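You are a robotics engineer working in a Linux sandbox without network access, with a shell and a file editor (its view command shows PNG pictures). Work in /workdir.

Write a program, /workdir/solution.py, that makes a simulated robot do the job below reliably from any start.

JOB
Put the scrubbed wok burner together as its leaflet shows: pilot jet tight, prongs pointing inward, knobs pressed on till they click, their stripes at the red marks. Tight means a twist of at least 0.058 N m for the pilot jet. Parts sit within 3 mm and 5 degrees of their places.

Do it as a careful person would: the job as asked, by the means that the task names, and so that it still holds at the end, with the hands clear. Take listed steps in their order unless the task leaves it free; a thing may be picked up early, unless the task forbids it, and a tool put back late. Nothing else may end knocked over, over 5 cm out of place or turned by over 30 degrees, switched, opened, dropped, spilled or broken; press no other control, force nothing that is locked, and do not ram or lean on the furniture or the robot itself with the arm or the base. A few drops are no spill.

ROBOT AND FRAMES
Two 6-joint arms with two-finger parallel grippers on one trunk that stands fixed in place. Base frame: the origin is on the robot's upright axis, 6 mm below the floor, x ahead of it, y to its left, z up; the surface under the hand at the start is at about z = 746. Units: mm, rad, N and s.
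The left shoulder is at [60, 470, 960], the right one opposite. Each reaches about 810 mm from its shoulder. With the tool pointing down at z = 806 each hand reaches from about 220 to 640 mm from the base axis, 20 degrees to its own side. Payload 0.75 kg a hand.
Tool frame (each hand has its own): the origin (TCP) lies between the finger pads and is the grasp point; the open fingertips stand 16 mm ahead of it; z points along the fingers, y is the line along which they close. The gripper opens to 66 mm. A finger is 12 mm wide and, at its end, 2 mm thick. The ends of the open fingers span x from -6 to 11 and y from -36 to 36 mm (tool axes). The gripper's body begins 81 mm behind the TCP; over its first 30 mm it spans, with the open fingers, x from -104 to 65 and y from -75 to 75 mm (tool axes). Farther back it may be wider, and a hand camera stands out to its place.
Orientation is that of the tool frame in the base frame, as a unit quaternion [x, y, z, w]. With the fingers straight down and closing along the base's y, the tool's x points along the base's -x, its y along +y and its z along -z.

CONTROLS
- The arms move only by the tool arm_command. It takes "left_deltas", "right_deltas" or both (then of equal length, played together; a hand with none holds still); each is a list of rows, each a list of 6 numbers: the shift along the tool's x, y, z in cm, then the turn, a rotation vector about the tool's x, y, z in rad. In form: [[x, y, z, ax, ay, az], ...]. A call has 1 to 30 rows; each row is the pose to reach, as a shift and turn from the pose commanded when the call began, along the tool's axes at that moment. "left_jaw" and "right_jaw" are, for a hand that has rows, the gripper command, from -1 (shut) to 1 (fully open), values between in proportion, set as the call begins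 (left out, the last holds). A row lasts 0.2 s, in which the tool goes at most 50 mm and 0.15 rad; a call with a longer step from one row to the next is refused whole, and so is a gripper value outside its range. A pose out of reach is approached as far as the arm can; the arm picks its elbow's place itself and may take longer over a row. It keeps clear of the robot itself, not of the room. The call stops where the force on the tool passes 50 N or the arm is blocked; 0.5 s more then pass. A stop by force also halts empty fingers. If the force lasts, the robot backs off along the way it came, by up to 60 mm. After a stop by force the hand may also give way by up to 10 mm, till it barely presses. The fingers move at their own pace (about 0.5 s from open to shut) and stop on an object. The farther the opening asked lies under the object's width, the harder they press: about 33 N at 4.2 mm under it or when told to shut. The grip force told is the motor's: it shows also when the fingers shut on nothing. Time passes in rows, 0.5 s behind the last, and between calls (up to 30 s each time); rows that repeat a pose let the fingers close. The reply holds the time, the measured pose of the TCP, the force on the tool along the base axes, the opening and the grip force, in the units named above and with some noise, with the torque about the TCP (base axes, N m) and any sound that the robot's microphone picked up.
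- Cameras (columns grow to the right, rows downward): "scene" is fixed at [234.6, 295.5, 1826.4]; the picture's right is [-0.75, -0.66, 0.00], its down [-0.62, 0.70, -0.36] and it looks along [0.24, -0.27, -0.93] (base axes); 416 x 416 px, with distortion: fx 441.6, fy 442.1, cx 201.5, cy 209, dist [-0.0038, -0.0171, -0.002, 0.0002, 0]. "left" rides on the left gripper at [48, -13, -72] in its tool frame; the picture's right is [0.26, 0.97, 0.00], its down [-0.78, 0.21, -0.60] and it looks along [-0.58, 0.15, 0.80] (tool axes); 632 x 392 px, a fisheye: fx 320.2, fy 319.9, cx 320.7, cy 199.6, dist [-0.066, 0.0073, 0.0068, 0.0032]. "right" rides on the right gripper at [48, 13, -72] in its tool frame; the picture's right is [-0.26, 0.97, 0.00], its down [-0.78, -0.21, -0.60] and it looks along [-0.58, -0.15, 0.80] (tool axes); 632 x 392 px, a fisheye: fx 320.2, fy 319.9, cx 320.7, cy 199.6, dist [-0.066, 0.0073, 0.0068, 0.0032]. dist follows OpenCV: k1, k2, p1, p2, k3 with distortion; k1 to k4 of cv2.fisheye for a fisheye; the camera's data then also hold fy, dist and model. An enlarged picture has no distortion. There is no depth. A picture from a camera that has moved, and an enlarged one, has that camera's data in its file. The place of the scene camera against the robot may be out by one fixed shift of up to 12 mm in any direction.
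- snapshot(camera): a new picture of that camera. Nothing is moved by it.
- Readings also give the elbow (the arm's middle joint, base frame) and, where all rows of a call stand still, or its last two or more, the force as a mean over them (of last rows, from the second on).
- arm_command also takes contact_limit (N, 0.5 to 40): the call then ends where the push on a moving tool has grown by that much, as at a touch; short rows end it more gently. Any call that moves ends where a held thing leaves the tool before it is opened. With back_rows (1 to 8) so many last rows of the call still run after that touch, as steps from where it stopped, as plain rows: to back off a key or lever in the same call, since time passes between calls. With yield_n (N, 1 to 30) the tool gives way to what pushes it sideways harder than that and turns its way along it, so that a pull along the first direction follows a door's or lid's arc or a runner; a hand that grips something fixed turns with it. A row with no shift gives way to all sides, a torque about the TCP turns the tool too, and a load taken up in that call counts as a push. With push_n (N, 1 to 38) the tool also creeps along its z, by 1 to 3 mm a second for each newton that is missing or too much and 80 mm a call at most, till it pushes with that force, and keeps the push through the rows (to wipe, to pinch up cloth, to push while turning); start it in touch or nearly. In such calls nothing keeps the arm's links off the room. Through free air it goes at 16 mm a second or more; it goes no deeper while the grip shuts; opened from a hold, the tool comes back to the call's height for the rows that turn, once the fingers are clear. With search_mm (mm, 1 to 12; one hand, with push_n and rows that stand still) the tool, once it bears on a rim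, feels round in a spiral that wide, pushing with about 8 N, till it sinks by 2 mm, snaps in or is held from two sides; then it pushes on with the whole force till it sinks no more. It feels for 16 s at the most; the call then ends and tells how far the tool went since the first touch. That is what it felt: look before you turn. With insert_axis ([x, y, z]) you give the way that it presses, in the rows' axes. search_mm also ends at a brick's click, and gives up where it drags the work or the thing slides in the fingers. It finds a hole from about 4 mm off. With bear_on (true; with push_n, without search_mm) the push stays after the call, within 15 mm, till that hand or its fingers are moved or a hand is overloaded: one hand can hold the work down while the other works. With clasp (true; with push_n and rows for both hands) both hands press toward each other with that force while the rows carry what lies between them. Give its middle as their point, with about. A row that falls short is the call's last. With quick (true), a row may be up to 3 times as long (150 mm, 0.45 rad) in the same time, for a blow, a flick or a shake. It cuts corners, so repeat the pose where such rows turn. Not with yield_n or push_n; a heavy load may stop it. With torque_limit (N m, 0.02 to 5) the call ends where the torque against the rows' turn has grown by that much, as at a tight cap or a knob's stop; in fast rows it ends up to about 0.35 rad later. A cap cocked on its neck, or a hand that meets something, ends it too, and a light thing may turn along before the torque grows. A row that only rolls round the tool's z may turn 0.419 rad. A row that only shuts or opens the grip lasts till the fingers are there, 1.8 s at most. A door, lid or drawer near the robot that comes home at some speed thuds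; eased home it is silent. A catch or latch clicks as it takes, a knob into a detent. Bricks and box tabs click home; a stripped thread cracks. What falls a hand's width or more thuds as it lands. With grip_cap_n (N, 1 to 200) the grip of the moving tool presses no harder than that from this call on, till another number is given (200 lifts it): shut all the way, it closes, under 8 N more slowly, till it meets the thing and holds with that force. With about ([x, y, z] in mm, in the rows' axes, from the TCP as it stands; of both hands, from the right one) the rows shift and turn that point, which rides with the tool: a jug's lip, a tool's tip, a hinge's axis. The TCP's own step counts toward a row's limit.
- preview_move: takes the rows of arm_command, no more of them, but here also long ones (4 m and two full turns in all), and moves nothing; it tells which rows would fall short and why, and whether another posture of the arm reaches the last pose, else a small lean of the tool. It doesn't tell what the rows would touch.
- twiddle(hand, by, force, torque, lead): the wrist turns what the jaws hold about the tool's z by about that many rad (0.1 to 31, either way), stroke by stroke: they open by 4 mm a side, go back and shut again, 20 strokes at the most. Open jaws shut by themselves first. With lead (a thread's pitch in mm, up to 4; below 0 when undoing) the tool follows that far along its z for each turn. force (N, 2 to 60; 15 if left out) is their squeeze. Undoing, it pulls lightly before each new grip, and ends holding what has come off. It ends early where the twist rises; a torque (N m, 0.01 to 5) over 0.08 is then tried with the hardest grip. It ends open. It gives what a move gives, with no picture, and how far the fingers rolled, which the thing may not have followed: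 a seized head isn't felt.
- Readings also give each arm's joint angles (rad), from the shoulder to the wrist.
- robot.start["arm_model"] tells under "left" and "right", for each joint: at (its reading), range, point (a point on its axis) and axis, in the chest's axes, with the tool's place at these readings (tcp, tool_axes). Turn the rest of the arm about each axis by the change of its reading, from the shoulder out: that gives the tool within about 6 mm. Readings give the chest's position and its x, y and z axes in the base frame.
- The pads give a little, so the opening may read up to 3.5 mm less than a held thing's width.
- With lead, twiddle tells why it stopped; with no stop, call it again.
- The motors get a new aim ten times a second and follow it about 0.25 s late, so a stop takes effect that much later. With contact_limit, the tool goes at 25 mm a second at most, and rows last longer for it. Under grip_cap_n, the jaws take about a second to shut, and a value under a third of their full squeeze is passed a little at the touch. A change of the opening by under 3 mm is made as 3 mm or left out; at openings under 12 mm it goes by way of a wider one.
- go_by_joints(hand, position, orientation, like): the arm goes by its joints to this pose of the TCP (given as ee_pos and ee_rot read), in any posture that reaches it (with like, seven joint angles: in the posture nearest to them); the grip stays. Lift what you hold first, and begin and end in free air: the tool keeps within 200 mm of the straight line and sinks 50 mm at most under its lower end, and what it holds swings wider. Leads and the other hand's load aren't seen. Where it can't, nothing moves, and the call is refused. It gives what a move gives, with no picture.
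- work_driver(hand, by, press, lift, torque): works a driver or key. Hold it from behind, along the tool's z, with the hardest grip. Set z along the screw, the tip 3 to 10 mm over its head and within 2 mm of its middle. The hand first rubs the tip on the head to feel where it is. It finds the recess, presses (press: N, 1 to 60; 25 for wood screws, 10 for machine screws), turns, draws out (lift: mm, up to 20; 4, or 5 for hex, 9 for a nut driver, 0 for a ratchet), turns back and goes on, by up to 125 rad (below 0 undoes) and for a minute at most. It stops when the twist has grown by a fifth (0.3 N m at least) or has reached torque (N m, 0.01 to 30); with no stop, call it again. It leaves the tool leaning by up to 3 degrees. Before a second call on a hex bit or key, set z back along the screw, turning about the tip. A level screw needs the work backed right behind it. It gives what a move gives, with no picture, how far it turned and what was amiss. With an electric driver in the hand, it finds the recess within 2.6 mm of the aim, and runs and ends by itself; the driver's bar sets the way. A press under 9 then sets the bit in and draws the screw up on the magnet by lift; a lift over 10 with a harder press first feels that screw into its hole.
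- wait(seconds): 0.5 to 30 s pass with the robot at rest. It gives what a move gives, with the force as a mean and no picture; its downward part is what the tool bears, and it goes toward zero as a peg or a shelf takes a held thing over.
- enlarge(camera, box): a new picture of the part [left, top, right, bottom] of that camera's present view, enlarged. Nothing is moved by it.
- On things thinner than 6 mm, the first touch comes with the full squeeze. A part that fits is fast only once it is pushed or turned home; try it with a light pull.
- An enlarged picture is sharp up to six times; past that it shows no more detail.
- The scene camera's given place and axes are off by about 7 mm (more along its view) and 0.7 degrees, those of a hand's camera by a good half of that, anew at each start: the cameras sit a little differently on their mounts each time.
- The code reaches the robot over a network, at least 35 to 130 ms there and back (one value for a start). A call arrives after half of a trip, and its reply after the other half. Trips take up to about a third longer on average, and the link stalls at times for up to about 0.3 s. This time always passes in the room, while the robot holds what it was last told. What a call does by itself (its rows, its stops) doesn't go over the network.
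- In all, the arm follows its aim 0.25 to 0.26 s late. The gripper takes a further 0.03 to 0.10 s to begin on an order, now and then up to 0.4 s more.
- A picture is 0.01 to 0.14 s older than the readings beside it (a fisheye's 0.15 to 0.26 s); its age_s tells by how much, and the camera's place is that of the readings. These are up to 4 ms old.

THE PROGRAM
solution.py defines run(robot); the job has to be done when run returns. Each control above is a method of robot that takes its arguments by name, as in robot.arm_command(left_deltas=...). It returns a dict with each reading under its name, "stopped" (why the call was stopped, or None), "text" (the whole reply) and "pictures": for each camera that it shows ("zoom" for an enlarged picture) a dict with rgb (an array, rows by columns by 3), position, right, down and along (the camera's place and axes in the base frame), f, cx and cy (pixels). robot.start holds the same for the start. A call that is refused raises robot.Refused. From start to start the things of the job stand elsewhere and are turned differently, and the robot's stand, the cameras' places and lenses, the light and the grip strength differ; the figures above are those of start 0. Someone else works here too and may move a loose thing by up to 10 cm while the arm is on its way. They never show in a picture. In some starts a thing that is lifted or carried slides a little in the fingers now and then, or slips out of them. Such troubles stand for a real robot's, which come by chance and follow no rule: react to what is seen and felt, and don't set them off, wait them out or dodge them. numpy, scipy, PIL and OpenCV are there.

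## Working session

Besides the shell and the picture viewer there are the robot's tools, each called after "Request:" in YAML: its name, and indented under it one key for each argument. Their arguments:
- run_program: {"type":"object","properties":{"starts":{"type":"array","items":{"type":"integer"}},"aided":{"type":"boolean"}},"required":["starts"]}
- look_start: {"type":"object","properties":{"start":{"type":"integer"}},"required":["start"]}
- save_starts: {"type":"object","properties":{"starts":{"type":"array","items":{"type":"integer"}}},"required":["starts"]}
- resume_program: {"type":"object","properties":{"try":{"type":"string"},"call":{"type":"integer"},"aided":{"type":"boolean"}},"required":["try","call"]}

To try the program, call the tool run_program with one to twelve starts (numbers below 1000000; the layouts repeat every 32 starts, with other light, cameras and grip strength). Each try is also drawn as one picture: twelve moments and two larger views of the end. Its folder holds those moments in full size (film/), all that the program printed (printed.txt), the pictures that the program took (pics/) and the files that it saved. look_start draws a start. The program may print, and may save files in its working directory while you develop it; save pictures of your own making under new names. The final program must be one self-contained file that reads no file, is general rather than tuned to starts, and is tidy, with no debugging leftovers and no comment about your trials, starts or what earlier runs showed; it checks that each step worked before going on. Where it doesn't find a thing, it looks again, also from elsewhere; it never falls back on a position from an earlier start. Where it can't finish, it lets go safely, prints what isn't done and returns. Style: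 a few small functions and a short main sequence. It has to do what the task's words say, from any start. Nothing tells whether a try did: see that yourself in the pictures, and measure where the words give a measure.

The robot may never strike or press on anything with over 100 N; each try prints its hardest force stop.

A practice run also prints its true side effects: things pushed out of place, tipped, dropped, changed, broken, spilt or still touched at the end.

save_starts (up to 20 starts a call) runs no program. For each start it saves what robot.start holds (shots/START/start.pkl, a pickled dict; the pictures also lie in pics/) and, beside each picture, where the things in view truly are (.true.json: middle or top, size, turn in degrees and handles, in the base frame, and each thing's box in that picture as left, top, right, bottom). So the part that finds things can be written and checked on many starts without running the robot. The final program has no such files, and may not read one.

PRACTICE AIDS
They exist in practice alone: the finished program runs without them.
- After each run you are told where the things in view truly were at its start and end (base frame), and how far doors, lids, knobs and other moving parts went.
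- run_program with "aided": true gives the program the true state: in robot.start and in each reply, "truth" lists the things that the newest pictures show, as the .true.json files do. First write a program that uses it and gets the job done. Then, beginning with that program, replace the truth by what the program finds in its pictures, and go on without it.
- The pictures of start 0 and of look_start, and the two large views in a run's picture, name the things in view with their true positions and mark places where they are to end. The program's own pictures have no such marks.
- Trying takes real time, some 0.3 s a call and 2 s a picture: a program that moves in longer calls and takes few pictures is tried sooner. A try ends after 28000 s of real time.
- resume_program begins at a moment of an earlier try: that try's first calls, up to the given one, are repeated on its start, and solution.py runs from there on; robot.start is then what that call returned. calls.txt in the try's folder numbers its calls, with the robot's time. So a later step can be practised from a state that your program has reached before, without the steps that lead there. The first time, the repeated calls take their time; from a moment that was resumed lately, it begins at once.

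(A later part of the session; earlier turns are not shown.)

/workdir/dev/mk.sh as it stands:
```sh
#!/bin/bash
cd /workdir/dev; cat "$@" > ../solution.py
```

```bash
cd /workdir; ls -la . src dev; cat src/mk.sh; wc -l src/*.py
```

```text
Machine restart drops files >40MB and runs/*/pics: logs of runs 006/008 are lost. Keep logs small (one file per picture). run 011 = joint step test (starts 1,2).
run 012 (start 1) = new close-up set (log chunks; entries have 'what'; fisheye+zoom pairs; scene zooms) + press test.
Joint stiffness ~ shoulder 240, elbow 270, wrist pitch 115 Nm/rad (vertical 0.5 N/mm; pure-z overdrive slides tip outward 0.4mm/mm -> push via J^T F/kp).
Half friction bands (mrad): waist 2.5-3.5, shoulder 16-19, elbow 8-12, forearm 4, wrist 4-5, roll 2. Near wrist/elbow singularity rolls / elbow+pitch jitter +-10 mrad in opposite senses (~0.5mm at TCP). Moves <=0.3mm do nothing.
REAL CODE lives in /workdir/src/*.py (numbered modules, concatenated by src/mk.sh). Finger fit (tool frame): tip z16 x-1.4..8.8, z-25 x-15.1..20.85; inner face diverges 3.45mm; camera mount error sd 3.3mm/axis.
.:
total 104
drwxr-xr-x  9 agent agent  4096 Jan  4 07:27 .
drwxr-xr-x 22 root  root   4096 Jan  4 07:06 ..
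drwxr-xr-x  2 agent agent  4096 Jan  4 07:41 dev
drwxr-xr-x  2 agent agent  4096 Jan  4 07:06 pics
drwxr-xr-x 22 agent agent  4096 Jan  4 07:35 runs
drwxr-xr-x 34 agent agent  4096 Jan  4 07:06 shots
-rw-r--r--  1 agent agent 62974 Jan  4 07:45 solution.py
drwxr-xr-x  2 agent agent  4096 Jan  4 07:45 src
drwxr-xr-x  3 agent agent  4096 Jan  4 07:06 start0
drwxr-xr-x  2 agent agent  4096 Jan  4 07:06 tmp

dev:
total 200
drwxr-xr-x 2 agent agent  4096 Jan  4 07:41 .
drwxr-xr-x 9 agent agent  4096 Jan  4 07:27 ..
-rw-r--r-- 1 agent agent  2149 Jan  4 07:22 P.json
-rw-r--r-- 1 agent agent  4370 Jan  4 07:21 ba.py
-rw-r--r-- 1 agent agent   681 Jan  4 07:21 cal12.pkl
-rw-r--r-- 1 agent agent 13325 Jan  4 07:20 core_old.py
-rw-r--r-- 1 agent agent  1841 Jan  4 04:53 e1.py
-rw-r--r-- 1 agent agent  1833 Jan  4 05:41 e2.py
-rw-r--r-- 1 agent agent  2795 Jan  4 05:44 e3.py
-rw-r--r-- 1 agent agent  1272 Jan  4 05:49 e4.py
-rw-r--r-- 1 agent agent  1397 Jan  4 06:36 e5.py
-rw-r--r-- 1 agent agent  4304 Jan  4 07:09 e6.py
-rw-r--r-- 1 agent agent   699 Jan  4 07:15 e7.py
-rw-r--r-- 1 agent agent  5607 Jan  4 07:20 geo.py
-rw-r--r-- 1 agent agent  7579 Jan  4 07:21 hv12.pkl
-rw-r--r-- 1 agent agent  5201 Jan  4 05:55 hv6.pkl
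-rw-r--r-- 1 agent agent   674 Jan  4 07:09 ld.py
-rw-r--r-- 1 agent agent  3563 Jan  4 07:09 lib0.py
-rwxr-xr-x 1 agent agent    55 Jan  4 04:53 mk.sh
-rw-r--r-- 1 agent agent  4250 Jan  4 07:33 models.py
-rw-r--r-- 1 agent agent   736 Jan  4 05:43 rect.py
-rw-r--r-- 1 agent agent  1204 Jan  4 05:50 rect2.py
-rw-r--r-- 1 agent agent  2134 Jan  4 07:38 s1.py
-rw-r--r-- 1 agent agent  1264 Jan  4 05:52 t1.py
-rw-r--r-- 1 agent agent  1109 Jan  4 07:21 t2.py
-rw-r--r-- 1 agent agent  1261 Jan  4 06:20 t3.py
-rw-r--r-- 1 agent agent  1178 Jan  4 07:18 t4.py
-rw-r--r-- 1 agent agent   932 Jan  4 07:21 t5.py
-rw-r--r-- 1 agent agent  1933 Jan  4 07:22 t6.py
-rw-r--r-- 1 agent agent  1601 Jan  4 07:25 t7.py
-rw-r--r-- 1 agent agent  1578 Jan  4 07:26 t8.py
-rw-r--r-- 1 agent agent  1588 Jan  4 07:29 t9.py
-rw-r--r-- 1 agent agent   959 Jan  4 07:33 util.py
-rw-r--r-- 1 agent agent   278 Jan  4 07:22 v1.py
-rw-r--r-- 1 agent agent   779 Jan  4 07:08 v2.py
-rw-r--r-- 1 agent agent   664 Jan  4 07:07 v3.py
-rw-r--r-- 1 agent agent   153 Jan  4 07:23 v4.py
-rw-r--r-- 1 agent agent   233 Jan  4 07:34 v5.py
-rw-r--r-- 1 agent agent   585 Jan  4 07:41 v6.py
-rw-r--r-- 1 agent agent  7718 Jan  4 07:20 vis.py

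src:
total 104
drwxr-xr-x 2 agent agent 4096 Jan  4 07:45 .
drwxr-xr-x 9 agent agent 4096 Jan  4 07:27 ..
-rw-r--r-- 1 agent agent 6069 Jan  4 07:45 1geo.py
-rw-r--r-- 1 agent agent 6253 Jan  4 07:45 2parts.py
-rw-r--r-- 1 agent agent 8678 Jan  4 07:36 3vis.py
-rw-r--r-- 1 agent agent 1663 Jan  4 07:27 4kin.py
-rw-r--r-- 1 agent agent 7057 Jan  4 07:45 5arm.py
-rw-r--r-- 1 agent agent 6761 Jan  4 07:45 6see.py
-rw-r--r-- 1 agent agent 6648 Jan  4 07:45 7plan.py
-rw-r--r-- 1 agent agent 8473 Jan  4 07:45 8bench.py
-rw-r--r-- 1 agent agent 5028 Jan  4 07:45 9act.py
-rw-r--r-- 1 agent agent 6219 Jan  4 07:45 dbg.py
-rwxr-xr-x 1 agent agent  179 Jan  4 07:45 mk.sh
-rw-r--r-- 1 agent agent 1126 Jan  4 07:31 x1.py
-rw-r--r-- 1 agent agent  125 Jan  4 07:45 x2.py
#!/bin/bash
cd /workdir/src
cat 1geo.py 2parts.py 3vis.py 4kin.py 5arm.py 6see.py 7plan.py 8bench.py $(ls 9*.py 2>/dev/null) > /tmp/core.py
cat /tmp/core.py "$@" > ../solution.py
  151 src/1geo.py
   95 src/2parts.py
  143 src/3vis.py
   31 src/4kin.py
  141 src/5arm.py
  116 src/6see.py
  110 src/7plan.py
  145 src/8bench.py
  120 src/9act.py
   94 src/dbg.py
   23 src/x1.py
    4 src/x2.py
 1173 total
```

```bash
cd /workdir/src; cat 1geo.py 2parts.py
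```

```text
"""Assembles the wok burner: every part is found, gripped and seated by fitting its shape to the cameras' pictures."""
from functools import lru_cache
from itertools import product

import cv2
import numpy as np
from numpy.linalg import inv, norm
from scipy.optimize import least_squares
from scipy.spatial.distance import cdist
from scipy.spatial.transform import Rotation

# ---------------------------------------------------------------- poses (4 x 4, mm)

DEG, ORIGIN = np.pi / 180, np.eye(4)


def shift(x=0.0, y=0.0, z=0.0):
    T = np.eye(4)
    T[:3, 3] = x, y, z
    return T


def motion(twist):
    """The pose for three shifts and a rotation vector."""
    T = shift(*twist[:3])
    T[:3, :3] = Rotation.from_rotvec(twist[3:]).as_matrix()
    return T


def twist_of(T):
    return np.concatenate([T[..., :3, 3], Rotation.from_matrix(T[..., :3, :3]).as_rotvec()], -1)


def turn(axis, angle):
    T, c, s = np.tile(np.eye(4), np.shape(angle) + (1, 1)), np.cos(angle), np.sin(angle)
    i, j = {"x": (1, 2), "y": (2, 0), "z": (0, 1)}[axis]
    T[..., i, i], T[..., i, j], T[..., j, i], T[..., j, j] = c, -s, s, c
    return T


def spins(count):
    return turn("z", np.arange(count) * 2 * np.pi / count)


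def apply(T, points):
    return np.asarray(points, float) @ T[:3, :3].T + T[:3, 3]


def unit(v):
    return v / np.maximum(norm(v, axis=-1, keepdims=True), 1e-9)


def blur(mm, rad):
    """The covariance of a pose that is known to within so much."""
    return np.diag(np.r_[np.broadcast_to(mm, 3), np.broadcast_to(rad, 3)] ** 2)


def about(point, T):
    """The motion T, done about a point."""
    return shift(*point) @ T @ shift(*-np.asarray(point, float))


# ---------------------------------------------------------------- shapes

# How each material looks: brightness, yellowness, redness.
IRON, BRASS, STEEL, BOWL = (.25, 0, 0), (.6, .7, .1), (.7, 0, 0), (.36, .08, .03)
RED, WHITE, BLUE, BENCH, MIRROR = (.12, .3, .7), (.8, 0, 0), (.42, -.4, -.15), (.6, 0, 0), (.4, -.2, -.07)


def lathe(profile, sides=48):
    """Rings of a body of revolution; the profile (radius, height) runs outward along its foot first."""
    a = np.arange(sides) * 2 * np.pi / sides
    return np.array([np.c_[r * np.cos(a), r * np.sin(a), np.full(sides, z)] for r, z in profile])


def boxes(*levels):
    """Rings of a stack of rectangles (x0, x1, y0, y1, z)."""
    return np.array([[(x0, y0, z), (x1, y0, z), (x1, y1, z), (x0, y1, z)] for x0, x1, y0, y1, z in levels], float)


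def capped(rings, centre=None):
    """Closes both ends of a stack of rings."""
    ends = [np.tile(r.mean(0) if centre is None else [*centre, r[0, 2]], (len(r), 1)) for r in (rings[0], rings[-1])]
    return np.array([ends[0], *rings, ends[1]])


def block(x0, x1, y0, y1, z0, z1):
    return capped(boxes((x0, x1, y0, y1, z0), (x0, x1, y0, y1, z1)))


class Shape:
    """A surface of quads, made of pieces (rings, look), with its edges and a cloud of points on it."""

    def __init__(self, *pieces):
        quads, looks, edges, sides = [], [], [], []
        for rings, look in pieces:
            ahead = np.roll(rings, -1, 1)
            q = np.stack([rings[:-1], ahead[:-1], ahead[1:], rings[1:]], 2)
            n = unit(np.cross(q[:, :, 2] - q[:, :, 0], q[:, :, 3] - q[:, :, 1]))
            none = np.zeros_like(n[:1])
            edges += [np.stack([rings, ahead], 2), np.stack([rings[:-1], rings[1:]], 2)]
            sides += [np.stack([np.r_[none, n], np.r_[n, none]], 2), np.stack([np.roll(n, 1, 1), n], 2)]
            quads.append(q.reshape(-1, 4, 3))
            looks.append(np.tile(look, (len(quads[-1]), 1)))
        self.quads, self.looks = np.concatenate(quads), np.concatenate(looks)
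        self.normals = unit(np.cross(self.quads[:, 2] - self.quads[:, 0], self.quads[:, 3] - self.quads[:, 1]))
        self.edges = np.concatenate([e.reshape(-1, 2, 3) for e in edges])
        self.sides = np.concatenate([s.reshape(-1, 2, 3) for s in sides])
        self.sharp = (self.sides[:, 0] * self.sides[:, 1]).sum(1) < .9
        corners = self.quads.reshape(-1, 3)
        self.middle = (corners.min(0) + corners.max(0)) / 2
        self.radius = norm(corners - self.middle, axis=1).max()

    @lru_cache(None)
    def cloud(self, spacing):
        points = []
        for a, b, c, d in self.quads:
            s = np.linspace(0, 1, int(max(norm(b - a), norm(c - d)) / spacing) + 2)[:, None, None]
            t = np.linspace(0, 1, int(max(norm(d - a), norm(c - b)) / spacing) + 2)[None, :, None]
            points.append(((a + s * (b - a)) * (1 - t) + (d + s * (c - d)) * t).reshape(-1, 3))
        points = np.concatenate(points)
        return points[np.unique(np.round(points / (.8 * spacing)), axis=0, return_index=True)[1]]


def cast(eye, rays, things):
    """Distance and shaded look of what each ray meets among the things (shape, pose)."""
    depth, look = np.full(len(rays), np.inf), np.full((len(rays), 3), np.nan)
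    for shape, T in things:
        origin, d = apply(inv(T), eye), rays @ T[:3, :3]
        to = shape.middle - origin
        near = np.flatnonzero((d @ to > np.sqrt(max(to @ to - shape.radius ** 2, 0))) | (norm(to) < shape.radius))
        height = ((shape.quads[:, 0] - origin) * shape.normals).sum(1)
        front = np.flatnonzero(height < -1e-6)
        if not len(near) or not len(front):
            continue
        q, d32 = shape.quads[front] - origin, d[near].astype("f4")
        walls = np.cross(np.roll(q, -1, 1), q).astype("f4")
        inside = d32 @ walls[:, 0].T >= 0
        for k in (1, 2, 3):
            inside &= d32 @ walls[:, k].T >= 0
        ray, face = np.nonzero(inside)
        ray, face = near[ray], front[face]
        t = height[face] / np.minimum((d[ray] * shape.normals[face]).sum(1), -1e-9)
        order = np.argsort(-t)
        order = order[t[order] < depth[ray[order]]]
        ray, face = ray[order], face[order]
        depth[ray], look[ray] = t[order], shape.looks[face]
        look[ray, 0] *= .35 + .65 * np.clip(1.4 * shape.normals[face] @ T[2, :3], 0, 1)
    return depth, look


# ---------------------------------------------------------------- the burner, its parts and the gripper
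# The world frame lies in the middle of the burner, on the deck of its body, with x pointing away from the knobs.

BOARD_TOP, TABLE_TOP = -45, -57
SOCKETS = [turn("z", a * DEG) @ shift(-101) for a in (-135, 135, -45, 45)]
HOLDERS = [shift(-146, 178.5 + 52 * k, BOARD_TOP) for k in range(4)]
STUD, SHAFTS = shift(-64), [shift(-131, 50), shift(-131, -50)]


def sleeve(T, height):
    outer, inner = (-14.6, 14.6, -10.6, 10.6), (-10.6, 10.6, -6.6, 6.6)
    return apply(T, boxes((*outer, -3), (*outer, height), (*inner, height), (*inner, -3)))


def patch(*corners):
    return capped(np.array([corners], float))[1:]


BODY = Shape((lathe([(73, 1), (0, 1)]), BOWL), (lathe([(77, -3), (77, 5.5), (75.5, 7), (73, 7), (73, 1)]), STEEL),
             (lathe([(31, 1), (31, 6.5), (29.5, 8), (27, 8), (27, 1)], 32), IRON),
             (lathe([(8.7, 1), (8.7, 16.5), (7.2, 18), (3.8, 18)], 24), BRASS), (lathe([(3.8, 18), (0, 18)], 24), IRON),
             (apply(STUD, lathe([(6, 1), (6, 2.8), (3, 2.8), (3, 10.6), (2, 12.3), (0, 12.3)], 16)), BRASS),
             *[(apply(T, lathe([(11, -3), (11, 3.2), (2.9, 3.2), (2.9, 13.3), (2.1, 14.4), (0, 14.4)], 24)), BRASS) for T in SHAFTS],
             *[(apply(T, patch((20.8, 0, .05), (28, -4.3, .05), (28, 4.3, .05))), RED) for T in SHAFTS],
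             *[(sleeve(T, 16), IRON) for T in SOCKETS])
CASING = Shape((block(-158, 107.5, -108, 108, BOARD_TOP, 0), STEEL))
BOARD = Shape((block(-180, 160, -370, 370, TABLE_TOP, BOARD_TOP), BLUE), *[(sleeve(T, 14), BLUE) for T in HOLDERS])
TABLE = Shape((block(-420, 300, -595, 700, TABLE_TOP - 30, TABLE_TOP), BENCH))
SURROUNDINGS = [(CASING, ORIGIN), (BOARD, ORIGIN), (TABLE, ORIGIN)]


def mirrored(rings, opening, look):
    rings = capped(np.array(rings, float)) + [0, opening / 2 + .2, 0]
    return (rings, look), ((rings * [1, -1, 1])[:, ::-1], look)


@lru_cache(None)
def fingertips(opening):
    return Shape(*mirrored([[(-15.1, 3.45, -25), (20.85, 3.45, -25), (16.3, 19.7, -25), (-11, 19.7, -25)],
                            [(-1.43, 0, 16), (8.8, 0, 16), (8.2, 1.8, 16), (-1, 1.8, 16)]], opening, (0, 0, 0)))


@lru_cache(None)
def knuckles(opening):
    return Shape(*mirrored(boxes((-30, 27, 5, 28, -72), (-23, 27, 4, 27, -46), (-21, 27, 4, 25, -38), (-16, 21, 3, 20, -24)), opening, IRON))


PALM = Shape(*[(block(*b), IRON) for b in ((-21, 24, -75, 75, -100, -72), (-66, 24, -32, 32, -200, -97),
                                           (-113, -65, -28, 28, -140, -95), (40, 66, -27, 27, -95, -69))])


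def hand_cloud(opening):
    return np.r_[fingertips(round(opening)).cloud(5), knuckles(round(opening)).cloud(12), PALM.cloud(12)]


def grips(point, heading, reach, width, opening, steepest=60, penalty=0):
    """Tool poses, in a part's frame, that pinch it at a point, from all the slants about the closing line."""
    slants = np.arange(-steepest, steepest + 1, 5) * DEG
    return [dict(pose=shift(*point) @ turn("z", heading * DEG) @ turn("y", np.pi + slant) @ flip @ shift(-3.6, 0, -reach),
                 width=width, opening=opening, penalty=penalty) for slant in slants for flip in spins(2)]


class Kind:
    """A sort of part: its shape and grips, how deep it enters its seat, and how it shows from above."""

    def __init__(self, name, shape, grips, depth, spot, tilts=(0,), round=True, drop=0):
        self.name, self.shape, self.grips, self.depth, self.spot, self.tilts, self.round = name, shape, grips, depth, spot, tilts, round
        self.alike, self.drop = spins(36 if round else 1), drop


JET = Kind("pilot jet", Shape((lathe([(0, 0), (3.2, 0)], 16), IRON), (lathe([(3.2, 0), (7.5, 0), (7.5, 11.6), (0, 11.6)], 24), BRASS),
                              (lathe([(7.5, 11.6), (7.5, 29.8), (3.5, 34.6), (0, 34.6)], 6), BRASS),
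                              (lathe([(3.9, 34), (3.9, 39), (2.2, 40), (0, 40)], 16), BRASS)),
           grips((0, 0, 22), 0, 14, 14, 30, 95), 9.5, ("brass", 0, 11, 10), (90,))
INNER = Kind("inner burner", Shape((lathe([(9.5, 0), (16, 0), (16, 19.8), (21, 34.2), (21, 40), (12.8, 40), (11.85, 39), (11.85, 20),
                                           (9.5, 20), (9.5, 0)], 32), IRON)), grips((0, 0, 36), 0, 8, 42, 60), 17, ("iron", 0, 21, 35))
CROWN = Kind("flame crown", Shape((lathe([(0, 0), (11.2, 0), (11.2, 7.2), (21, 7.2), (21, 18.3), (16.5, 22.2), (0, 23)], 32), BRASS)),
             grips((0, 0, 14), 0, 13, 42, 60), 7, ("brass", 0, 21, 18))
RING = Kind("burner ring", Shape((lathe([(33.8, 0), (51, 0), (53, 2), (53, 24), (51, 26), (36, 26), (36, 31.6), (34.5, 33), (32, 33),
                                         (32, 1.8), (33.8, 0)]), IRON)), grips((0, 42, 20), 0, 10, 22, 40), 7, ("iron", 32, 53, 24), (0, 12), drop=8)
FLAME = Kind("flame ring", Shape((lathe([(38.8, 0), (53, 0), (53, 12.8), (50.6, 16), (36.8, 16), (36.8, 2), (38.8, 0)]), BRASS)),
             grips((0, 44.5, 10.5), 0, 12, 17, 36), 7, ("brass", 37, 53, 14), (0, 12), drop=4)
GUARD = Kind("wind guard", Shape((lathe([(78, 46), (78, 1.7), (79.5, 0), (81.2, 0), (81.2, 46)], 64), MIRROR),
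                                 (lathe([(81.2, 46), (78, 46)], 64), WHITE)), grips((0, 79.5, 38), 0, 8, 4, 18), 7, ("edge", 77, 82, 46))
PRONG_SIDE = np.array([(-10, 0), (10, 0), (10, 55), (45, 55), (45, 64), (0, 82), (-10, 82)])
PRONG = Kind("wok prong", Shape((apply(turn("x", np.pi / 2), capped(np.array([np.insert(PRONG_SIDE, 2, y, 1) for y in (-6, 6)], float),
                                                                    (0, 65))), IRON)),
             grips((4, 0, 68), 0, 6, 12, 30, 70) + grips((24, 0, 64), 0, 10, 12, 30, 70, 1) + grips((17.5, 0, 60), 90, 10, 55, 66, 70, 2),
             16, ("iron", 0, 12, 12), (0, 90), False)
KNOB = Kind("gas knob", Shape((lathe([(0, 0), (3.4, 0)], 16), (-.5, .3, .5)), (lathe([(3.4, 0), (18, 0), (18, 11.9), (0, 11.9)], 32), RED),
                              (block(-18.6, 18.6, -5.7, 5.7, 11.9, 29.7), RED),
                              (patch((2.6, -1.6, 30), (18, -1.6, 30), (18, 1.6, 30), (2.6, 1.6, 30)), WHITE)),
            grips((0, 0, 21), 0, 12, 11, 30, 90) + grips((0, 0, 17), 90, 12, 36, 54, 90, 3), 11, ("red", 0, 18, 15), (0, 30), False)
```

```bash
cd /workdir/src; cat 3vis.py 4kin.py 5arm.py
```

```text
# ---------------------------------------------------------------- pictures and fitting

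class Picture:
    """A camera's picture, as brightness, yellowness and redness, with its lens, its pose and what blocks its view."""

    def __init__(self, data, pose=None, masks=()):
        self.given = shift(*data["position"])
        self.given[:3, :3] = Rotation.from_matrix(np.c_[data["right"], data["down"], data["along"]]).as_matrix()
        self.pose = self.given if pose is None else pose
        self.masks = [(shape, inv(self.pose) @ T) for shape, T in masks]
        self.focus = np.array([data["f"], data.get("fy", data["f"])])
        self.centre = np.array([data["cx"], data["cy"]]) - .5
        self.fisheye = data["dist"] if data.get("model") == "fisheye" else None
        self.rgb = data["rgb"]
        r, g, b = cv2.split(cv2.GaussianBlur(self.rgb.astype("f4") / 255, (0, 0), .8))
        gain = 1 / (cv2.GaussianBlur((r + g + b) / 3, (0, 0), 8) + .3)
        self.look = cv2.merge([.2 * (r + g + b), np.minimum(r, g) - b + .3 * (r - b), r - g]) * gain[..., None]
        self.size = np.array(self.rgb.shape[1::-1])

    def tone(self, name):
        """How much each pixel is of a tone, from 0 to 1."""
        r, g, b = cv2.split(cv2.GaussianBlur(self.rgb.astype("f4") / 255, (0, 0), 1))
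        red, yellow, blue = np.array([r - g, np.minimum(r, g) - b, b - r]) / (r + g + b + .1)
        factors = {"red": [red / .3], "brass": [yellow / .2, 2.5 - red / .1], "iron": [2.5 - np.maximum(r, b) / .2, 1.3 - blue / .15],
                   "edge": [norm(np.gradient(self.look, axis=(0, 1)), axis=(0, 3)) / .06]}
        return np.clip(factors[name], 0, 1).prod(0)

    def project(self, points):
        p = apply(inv(self.pose), points)
        if self.fisheye is None:
            return self.centre + self.focus * p[..., :2] / np.maximum(p[..., 2:], 1e-3)
        r = norm(p[..., :2], axis=-1, keepdims=True) + 1e-9
        a = np.minimum(np.arctan2(r, p[..., 2:]), 1.3)
        return self.centre + self.focus * p[..., :2] / r * a * np.polyval([*self.fisheye[::-1], 1], a * a)

    def holds(self, pixels, margin=3):
        inside = ((pixels > margin) & (pixels < self.size - 1 - margin)).all(-1)
        return inside if self.fisheye is None else inside & (norm(pixels - self.centre, axis=-1) < 305)

    def free(self, rays):
        """How far the view is free along these rays."""
        return cast(np.zeros(3), rays @ self.pose[:3, :3], self.masks)[0]

    def at(self, pixels):
        flat = pixels.reshape(len(pixels), -1, 2).astype("f4")
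        return cv2.remap(self.look, flat, None, cv2.INTER_LINEAR, borderMode=cv2.BORDER_REPLICATE).reshape(*pixels.shape[:-1], 3)


class Outline:
    """Points on the edges that some things should show in a picture, and the change of look across each."""

    def __init__(self, picture, things, others=(), count=500):
        self.picture, eye = picture, picture.pose[:3, 3]
        ends = []
        for shape, T in things:
            facing = (shape.sides * (apply(inv(T), eye) - shape.edges[:, :1])).sum(2) > 0
            shown = np.where(shape.sharp, facing.any(1), facing[:, 0] != facing[:, 1])
            ends.append(apply(T, shape.edges[shown]))
        ends = np.concatenate(ends)
        a, b = ends[:, 0], ends[:, 1]
        length = norm(unit(b - eye) - unit(a - eye), axis=1) * picture.focus[0]
        length *= picture.holds(picture.project((a + b) / 2)) | (length > 40)
        marks = np.arange(1.5, length.sum(), max(3, length.sum() / (2 * count)))
        k = np.searchsorted(np.cumsum(length), marks)
        along = (np.cumsum(length)[k] - marks) / length[k]
        points, tangent = b[k] + along[:, None] * (a - b)[k], unit(b - a)[k]
        keep = picture.holds(picture.project(points))
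        points, tangent = points[keep], tangent[keep]
        rays, distance = unit(points - eye), norm(points - eye, axis=1)
        across = unit(np.cross(rays, tangent)) / picture.focus[0]
        fan = np.concatenate([rays, rays - 1.6 * across, rays + 1.6 * across])
        depth, look = cast(eye, fan, [*things, *others])
        depth, look = depth.reshape(3, -1), look.reshape(3, -1, 3)
        step = look[2] - look[1]
        keep = (depth[0] > distance - .5) & (depth[1:].max(0) > distance - 6) & ~(norm(step, axis=1) < .06)
        aside = across * (3 + picture.focus[0] / 150)
        keep[keep] = picture.free(np.r_[(rays - aside)[keep], (rays + aside)[keep]]).reshape(2, -1).min(0) > distance[keep] - 2
        self.points, self.step = points[keep], step[keep]
        self.normal = unit(picture.project(self.points + (across * distance[:, None])[keep]) - picture.project(self.points))
        self.weight = np.clip(np.nan_to_num(norm(self.step, axis=1), nan=.2) / .3, .3, 1)

    def response(self, pixels):
        """How well the picture changes as expected at these pixels (points x places x 2), from 0 to 1."""
        n = self.normal[:, None]
        change = self.picture.at(pixels + n) - self.picture.at(pixels - n)
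        signed, size = (change * unit(np.nan_to_num(self.step))[:, None]).sum(2), norm(change, axis=2)
        return np.where(np.isnan(self.step[:, :1]), .7 * size, np.maximum(signed, 0) + .15 * size)

    def peaks(self, points, reach):
        """Offsets along the normals and strengths of the four best edges near each point."""
        s = np.arange(-reach - 1, reach + 1.1, .5 if reach < 8 else 1)
        start = self.picture.project(points)
        line = start[:, None] + s[None, :, None] * self.normal[:, None]
        side = self.normal[:, None, ::-1] * [1.2, -1.2]
        r = (self.response(line - side) + self.response(line) + self.response(line + side)) / 3
        a, b, c = r[:, :-2], r[:, 1:-1], r[:, 2:]
        strength = np.where((b > a) & (b >= c), b, 0)
        place = s[1:-1] + (s[1] - s[0]) * np.clip((c - a) / (2 * np.maximum(2 * b - a - c, 1e-9)), -.5, .5)
        best = np.argsort(-strength, 1)[:, :4]
        strength = np.take_along_axis(strength, best, 1) / (.06 * self.weight[:, None])
        return (start * self.normal).sum(1)[:, None] + np.take_along_axis(place, best, 1), strength ** 2 / (1 + strength ** 2)

    def slide(self, reach, stride=1):
        """The shift in the picture, within reach, at which the outline fits best, and its score."""
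        g = np.arange(-reach, reach + 1, stride)
        shifts = np.stack(np.meshgrid(g, g), 2).reshape(-1, 2)
        r = self.response(self.picture.project(self.points)[:, None] + shifts) / (.06 * self.weight[:, None])
        score = self.weight @ (r * r / (1 + r * r)) / (self.weight.sum() + 3)
        return shifts[score.argmax()], score.max()


def fit(pictures, things, others=(), pivot=None, sigma=(10, .1), reaches=(12, 5, 3), count=500):
    """The rigid motion of the things that makes their edges meet those in the pictures, its score and covariance.

    sigma gives the spread expected of the shift and of the turn about the pivot: two or six numbers, or a covariance."""
    pivot = apply(things[0][1], things[0][0].middle) if pivot is None else pivot
    prior = inv(sigma) if np.ndim(sigma) == 2 else np.diag(np.repeat(sigma, 6 // len(sigma)) ** -2.)
    x, score, info = np.zeros(6), 0., prior
    for reach in reaches:
        M = about(pivot, motion(x))
        outlines = [Outline(p, [(s, M @ T) for s, T in things], others, count) for p in pictures]
        outlines = [(o, apply(inv(M), o.points), *o.peaks(o.points, reach)) for o in outlines if len(o.points) > 5]
        if not outlines:
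            return M, 0., inv(prior)
        for width in np.geomspace(reach / 2, max(reach / 6, .7), 5):
            M, info, pull, met, due = about(pivot, motion(x)), prior.copy(), -prior @ x, 0, 3
            for o, points, places, strength in outlines:
                p = apply(M, points)
                now = o.picture.project(p)
                slope = np.stack([((o.picture.project(p + .01 * e) - now) * o.normal).sum(1) * 100 for e in np.eye(3)], 1)
                J = np.c_[slope, np.cross(p - pivot - x[:3], slope)]
                gap = places - (now * o.normal).sum(1)[:, None]
                w = strength * np.exp(-gap ** 2 / (2 * width ** 2))
                w *= (o.weight / (w.sum(1) + .15) / (4 * width ** 2))[:, None]
                info += J.T @ (J * w.sum(1)[:, None])
                pull += J.T @ (w * gap).sum(1)
                met += o.weight @ (strength * np.exp(-gap ** 2 / 4.5)).max(1)
                due += o.weight.sum()
            step = np.linalg.solve(info, pull)
            x, score = np.r_[x[:3] + step[:3], twist_of(motion(step) @ motion(x))[3:]], met / due
    return about(pivot, motion(x)), score, inv(info)


# ---------------------------------------------------------------- the arms' geometry

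UPPER_ARM, FOREARM, HAND, CROOK = 305.94, 300., 199.8, .1974
LOWEST, HIGHEST = np.array([-2, -.9, .26, -2.95, .2, -2.95]), np.array([2, 1.2 + CROOK, 2.3, 2.95, 2.12, 2.95])


def forward(q):
    """The tool's pose, seen from the shoulder, for the joint angles q."""
    a, b, c, d, e, f = np.moveaxis(np.asarray(q), -1, 0)
    return (turn("z", a) @ turn("y", b) @ shift(z=UPPER_ARM) @ turn("y", c) @ shift(z=FOREARM)
            @ turn("z", d) @ turn("y", e) @ turn("z", f) @ shift(z=HAND))


def backward(T):
    """The joint angles for tool poses seen from the shoulder; the elbow is straight where they are out of reach."""
    w = T[..., :3, 3] - HAND * T[..., :3, 2]
    waist = np.arctan2(w[..., 1], w[..., 0])
    elbow = np.arccos(np.clip(((w * w).sum(-1) - UPPER_ARM ** 2 - FOREARM ** 2) / (2 * UPPER_ARM * FOREARM), -1, 1))
    shoulder = np.arctan2(norm(w[..., :2], axis=-1), w[..., 2]) - np.arctan2(FOREARM * np.sin(elbow), UPPER_ARM + FOREARM * np.cos(elbow))
    M = turn("y", -shoulder - elbow) @ turn("z", -waist) @ T
    return np.stack([waist, shoulder, elbow, np.arctan2(M[..., 1, 2], M[..., 0, 2]), np.arccos(np.clip(M[..., 2, 2], -1, 1)),
                     np.arctan2(M[..., 2, 1], -M[..., 2, 0])], -1)


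def strain(q):
    """How awkward postures are: infinite past the joints' limits, and growing toward them."""
    slack = np.minimum(q - LOWEST, HIGHEST - q)
    cost = (np.maximum(1 - slack / [.1, .12, .4, .2, .2, .2], 0) ** 2) @ [1, 3, 6, 2, 2, 2] + 6 * np.maximum(.8 - q[..., 4], 0) ** 2
    return np.where(slack.min(-1) > 0, cost, np.inf)


# ---------------------------------------------------------------- cameras and arms

class Mishap(Exception):
    """A step did not go as planned."""


class Camera:
    def __init__(self, robot, name, hands):
        self.robot, self.name, self.hands = robot, name, hands
        self.lens = Picture(robot.start["pictures"][name])
        self.mount = self.lens.given

    def pose(self):
        return ORIGIN

    def eye(self):
        return self.pose() @ self.mount

    def picture(self, reply):
        return Picture(next(iter(reply["pictures"].values())), self.eye(), [m for hand in self.hands for m in hand.shapes()])

    def snapshot(self):
        return self.picture(self.robot.snapshot(camera=self.name))

    def zoom(self, point, radius):
        """An enlarged picture of a ball about a point."""
        self.lens.pose, size = self.eye(), self.lens.size
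        half = np.clip(self.lens.focus[0] * radius / norm(point - self.eye()[:3, 3]), size[0] / 12, size[1] / 2 - 1)
        centre = np.clip(self.lens.project(point), half, size - half)
        return self.picture(self.robot.enlarge(camera=self.name, box=[int(v) for v in (*(centre - half), *(centre + half))]))

    def look(self, point):
        return self.zoom(point, 105) if norm(point - self.eye()[:3, 3]) > 165 else self.snapshot()


class Arm(Camera):
    """An arm with its camera. Its joints stick, so each is aimed past its goal by the play that friction leaves it."""
    PLAY = np.array([2.2, 14, 7.5, 3.2, 3.5, 1.7]) / 1000
    STIFFNESS = np.array([240, 240, 270, 60, 115, 40]) * 1000
    PAD = np.array([3.6, 0, 12])

    def __init__(self, robot, name, hands):
        super().__init__(robot, name, hands)
        self.side = 1 if name == "left" else -1
        self.shoulder = self.base = shift(60, 470 * self.side, 960)
        self.errors, self.sightings = np.zeros(9), []
        self.note(robot.start)
        self.mount = inv(self.pose()) @ self.lens.given
        self.aim, self.way, self.sag = self.angles, np.zeros(6), np.zeros(6)

    def note(self, reply):
        self.reply, self.opening = reply, reply[self.name + "_opening"]
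        reading = shift(*reply[self.name + "_ee_pos"])
        reading[:3, :3] = Rotation.from_quat(reply[self.name + "_ee_rot"]).as_matrix()
        self.angles = backward(inv(self.shoulder) @ reading)
        self.support = reply.get(self.name + "_mean force", reply[self.name + "_wrist_force"])[2]

    def pose(self, q=None, errors=None):
        errors = self.errors if errors is None else errors
        return shift(*errors[6:]) @ self.base @ forward((self.angles if q is None else q) + errors[:6])

    def solve(self, T):
        return backward(inv(shift(*self.errors[6:]) @ self.base) @ T) - self.errors[:6]

    def shapes(self):
        return [(shape, self.pose()) for shape in (fingertips(round(self.opening)), knuckles(round(self.opening)), PALM)]

    def calibrate(self, angles, eye):
        """Refits the joints' zero errors and the shoulder's place, given where the camera was at some joint angles."""
        self.sightings.append((angles, eye @ inv(self.mount)))
        q, seen = map(np.array, zip(*self.sightings))

        def misfit(errors):
            off = twist_of(inv(self.pose(q, errors) @ shift(z=40)) @ seen @ shift(z=40)) / np.repeat([.5, .004], 3)
            return np.r_[off.ravel(), errors / [.03, .01, .01, .04, .03, .05, 25, 25, 15]]
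        self.errors = least_squares(misfit, self.errors, loss="soft_l1", x_scale=[.01] * 6 + [5] * 3).x

    def jacobian(self, point):
        """How a point of the tool shifts, and the tool turns, with each joint."""
        now, moved = self.pose() @ shift(*point), self.pose(self.angles + 1e-5 * np.eye(6)) @ shift(*point)
        return np.c_[moved[:, :3, 3] - now[:3, 3], twist_of(moved @ inv(now))[:, 3:]].T / 1e-5

    def send(self, aims, opening=None, **options):
        """Plays one row for each set of joint aims."""
        if opening is not None:
            options[self.name + "_jaw"] = float(np.clip(opening / 33 - 1, -1, 1))
        for first in range(0, len(aims), 30):
            chunk = np.array(aims[first:first + 30])
            rows = twist_of(inv(forward(self.aim)) @ forward(chunk)) * np.repeat([.1, 1], 3)
            self.note(self.robot.arm_command(**{self.name + "_deltas": rows.tolist()}, **options))
            self.aim = chunk[-1]
            if self.reply["stopped"]:
                self.aim = self.angles + self.sag
                raise Mishap(self.reply["stopped"])
        self.sag = self.aim - self.angles - self.way * self.PLAY

    def jaws(self, opening, **options):
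        self.send([self.aim] * 3, opening, **options)

    def jump(self, q):
        """Goes to joint angles by the robot's own means, which also tells what it is then aiming at."""
        T = self.shoulder @ forward(q)
        like = np.insert((q + [0, -CROOK, CROOK, 0, 0, 0]) * np.where([1, 0, 0, 1, 0, 1], -self.side, 1), 2, 0)
        self.note(self.robot.go_by_joints(hand=self.name, position=T[:3, 3].tolist(), like=like.tolist(),
                                          orientation=Rotation.from_matrix(T[:3, :3]).as_quat().tolist()))
        self.aim, self.way, self.sag = q, np.zeros(6), q - self.angles

    def follow(self, *corners, pace=30, opening=None, rest=0):
        """Moves through sets of joint angles, by about pace mm a row."""
        last, aims = self.angles, [self.aim]
        for q in corners:
            self.way = np.where(abs(q - last) > 4e-4, np.sign(q - last), self.way)
            last, aim = q, q + self.sag + self.way * self.PLAY
            rows = int(abs(aim - aims[-1]) @ [700, 700, 450, 250, 250, 250] / pace) + 1
            aims += list(np.linspace(aims[-1], aim, rows + 1)[1:])
        self.send(aims[1:] + aims[-1:] * rest, opening)

    def glide(self, goal, stride=8):
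        """Moves the tool straight to a pose, taking up the joints' slack after each stride."""
        start = self.pose()
        way = twist_of(inv(start) @ goal)
        for share in np.linspace(0, 1, int(max(norm(way[:3]), 60 * norm(way[3:])) / stride) + 2)[1:]:
            self.follow(self.checked(start @ motion(share * way)), pace=15)

    def checked(self, T):
        q = self.solve(T)
        if (q < LOWEST - [0, 0, .1, .08, .1, .08]).any() or (q > HIGHEST + [0, .02, 0, .08, .06, .08]).any():
            raise Mishap("out of reach")
        return q

    def trim(self, goal, point=PAD, within=.4):
        """Brings a point of the tool to its goal, mostly with the wrist, whose joints stick least."""
        weights, reluctance = np.array([1, 1, .4, 25, 25, 25]), np.diag([150., 150, 200, 15, 15, 8])
        for _ in range(10):
            off = np.r_[apply(goal, point) - apply(self.pose(), point), twist_of(goal @ inv(self.pose()))[3:]] * weights
            if norm(off[:2]) < within and norm(off[2:]) < 1.5 * within:
                return
            J = self.jacobian(point) * weights[:, None]
            self.follow(self.angles + np.linalg.solve(J.T @ J + reluctance ** 2, J.T @ off))
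```

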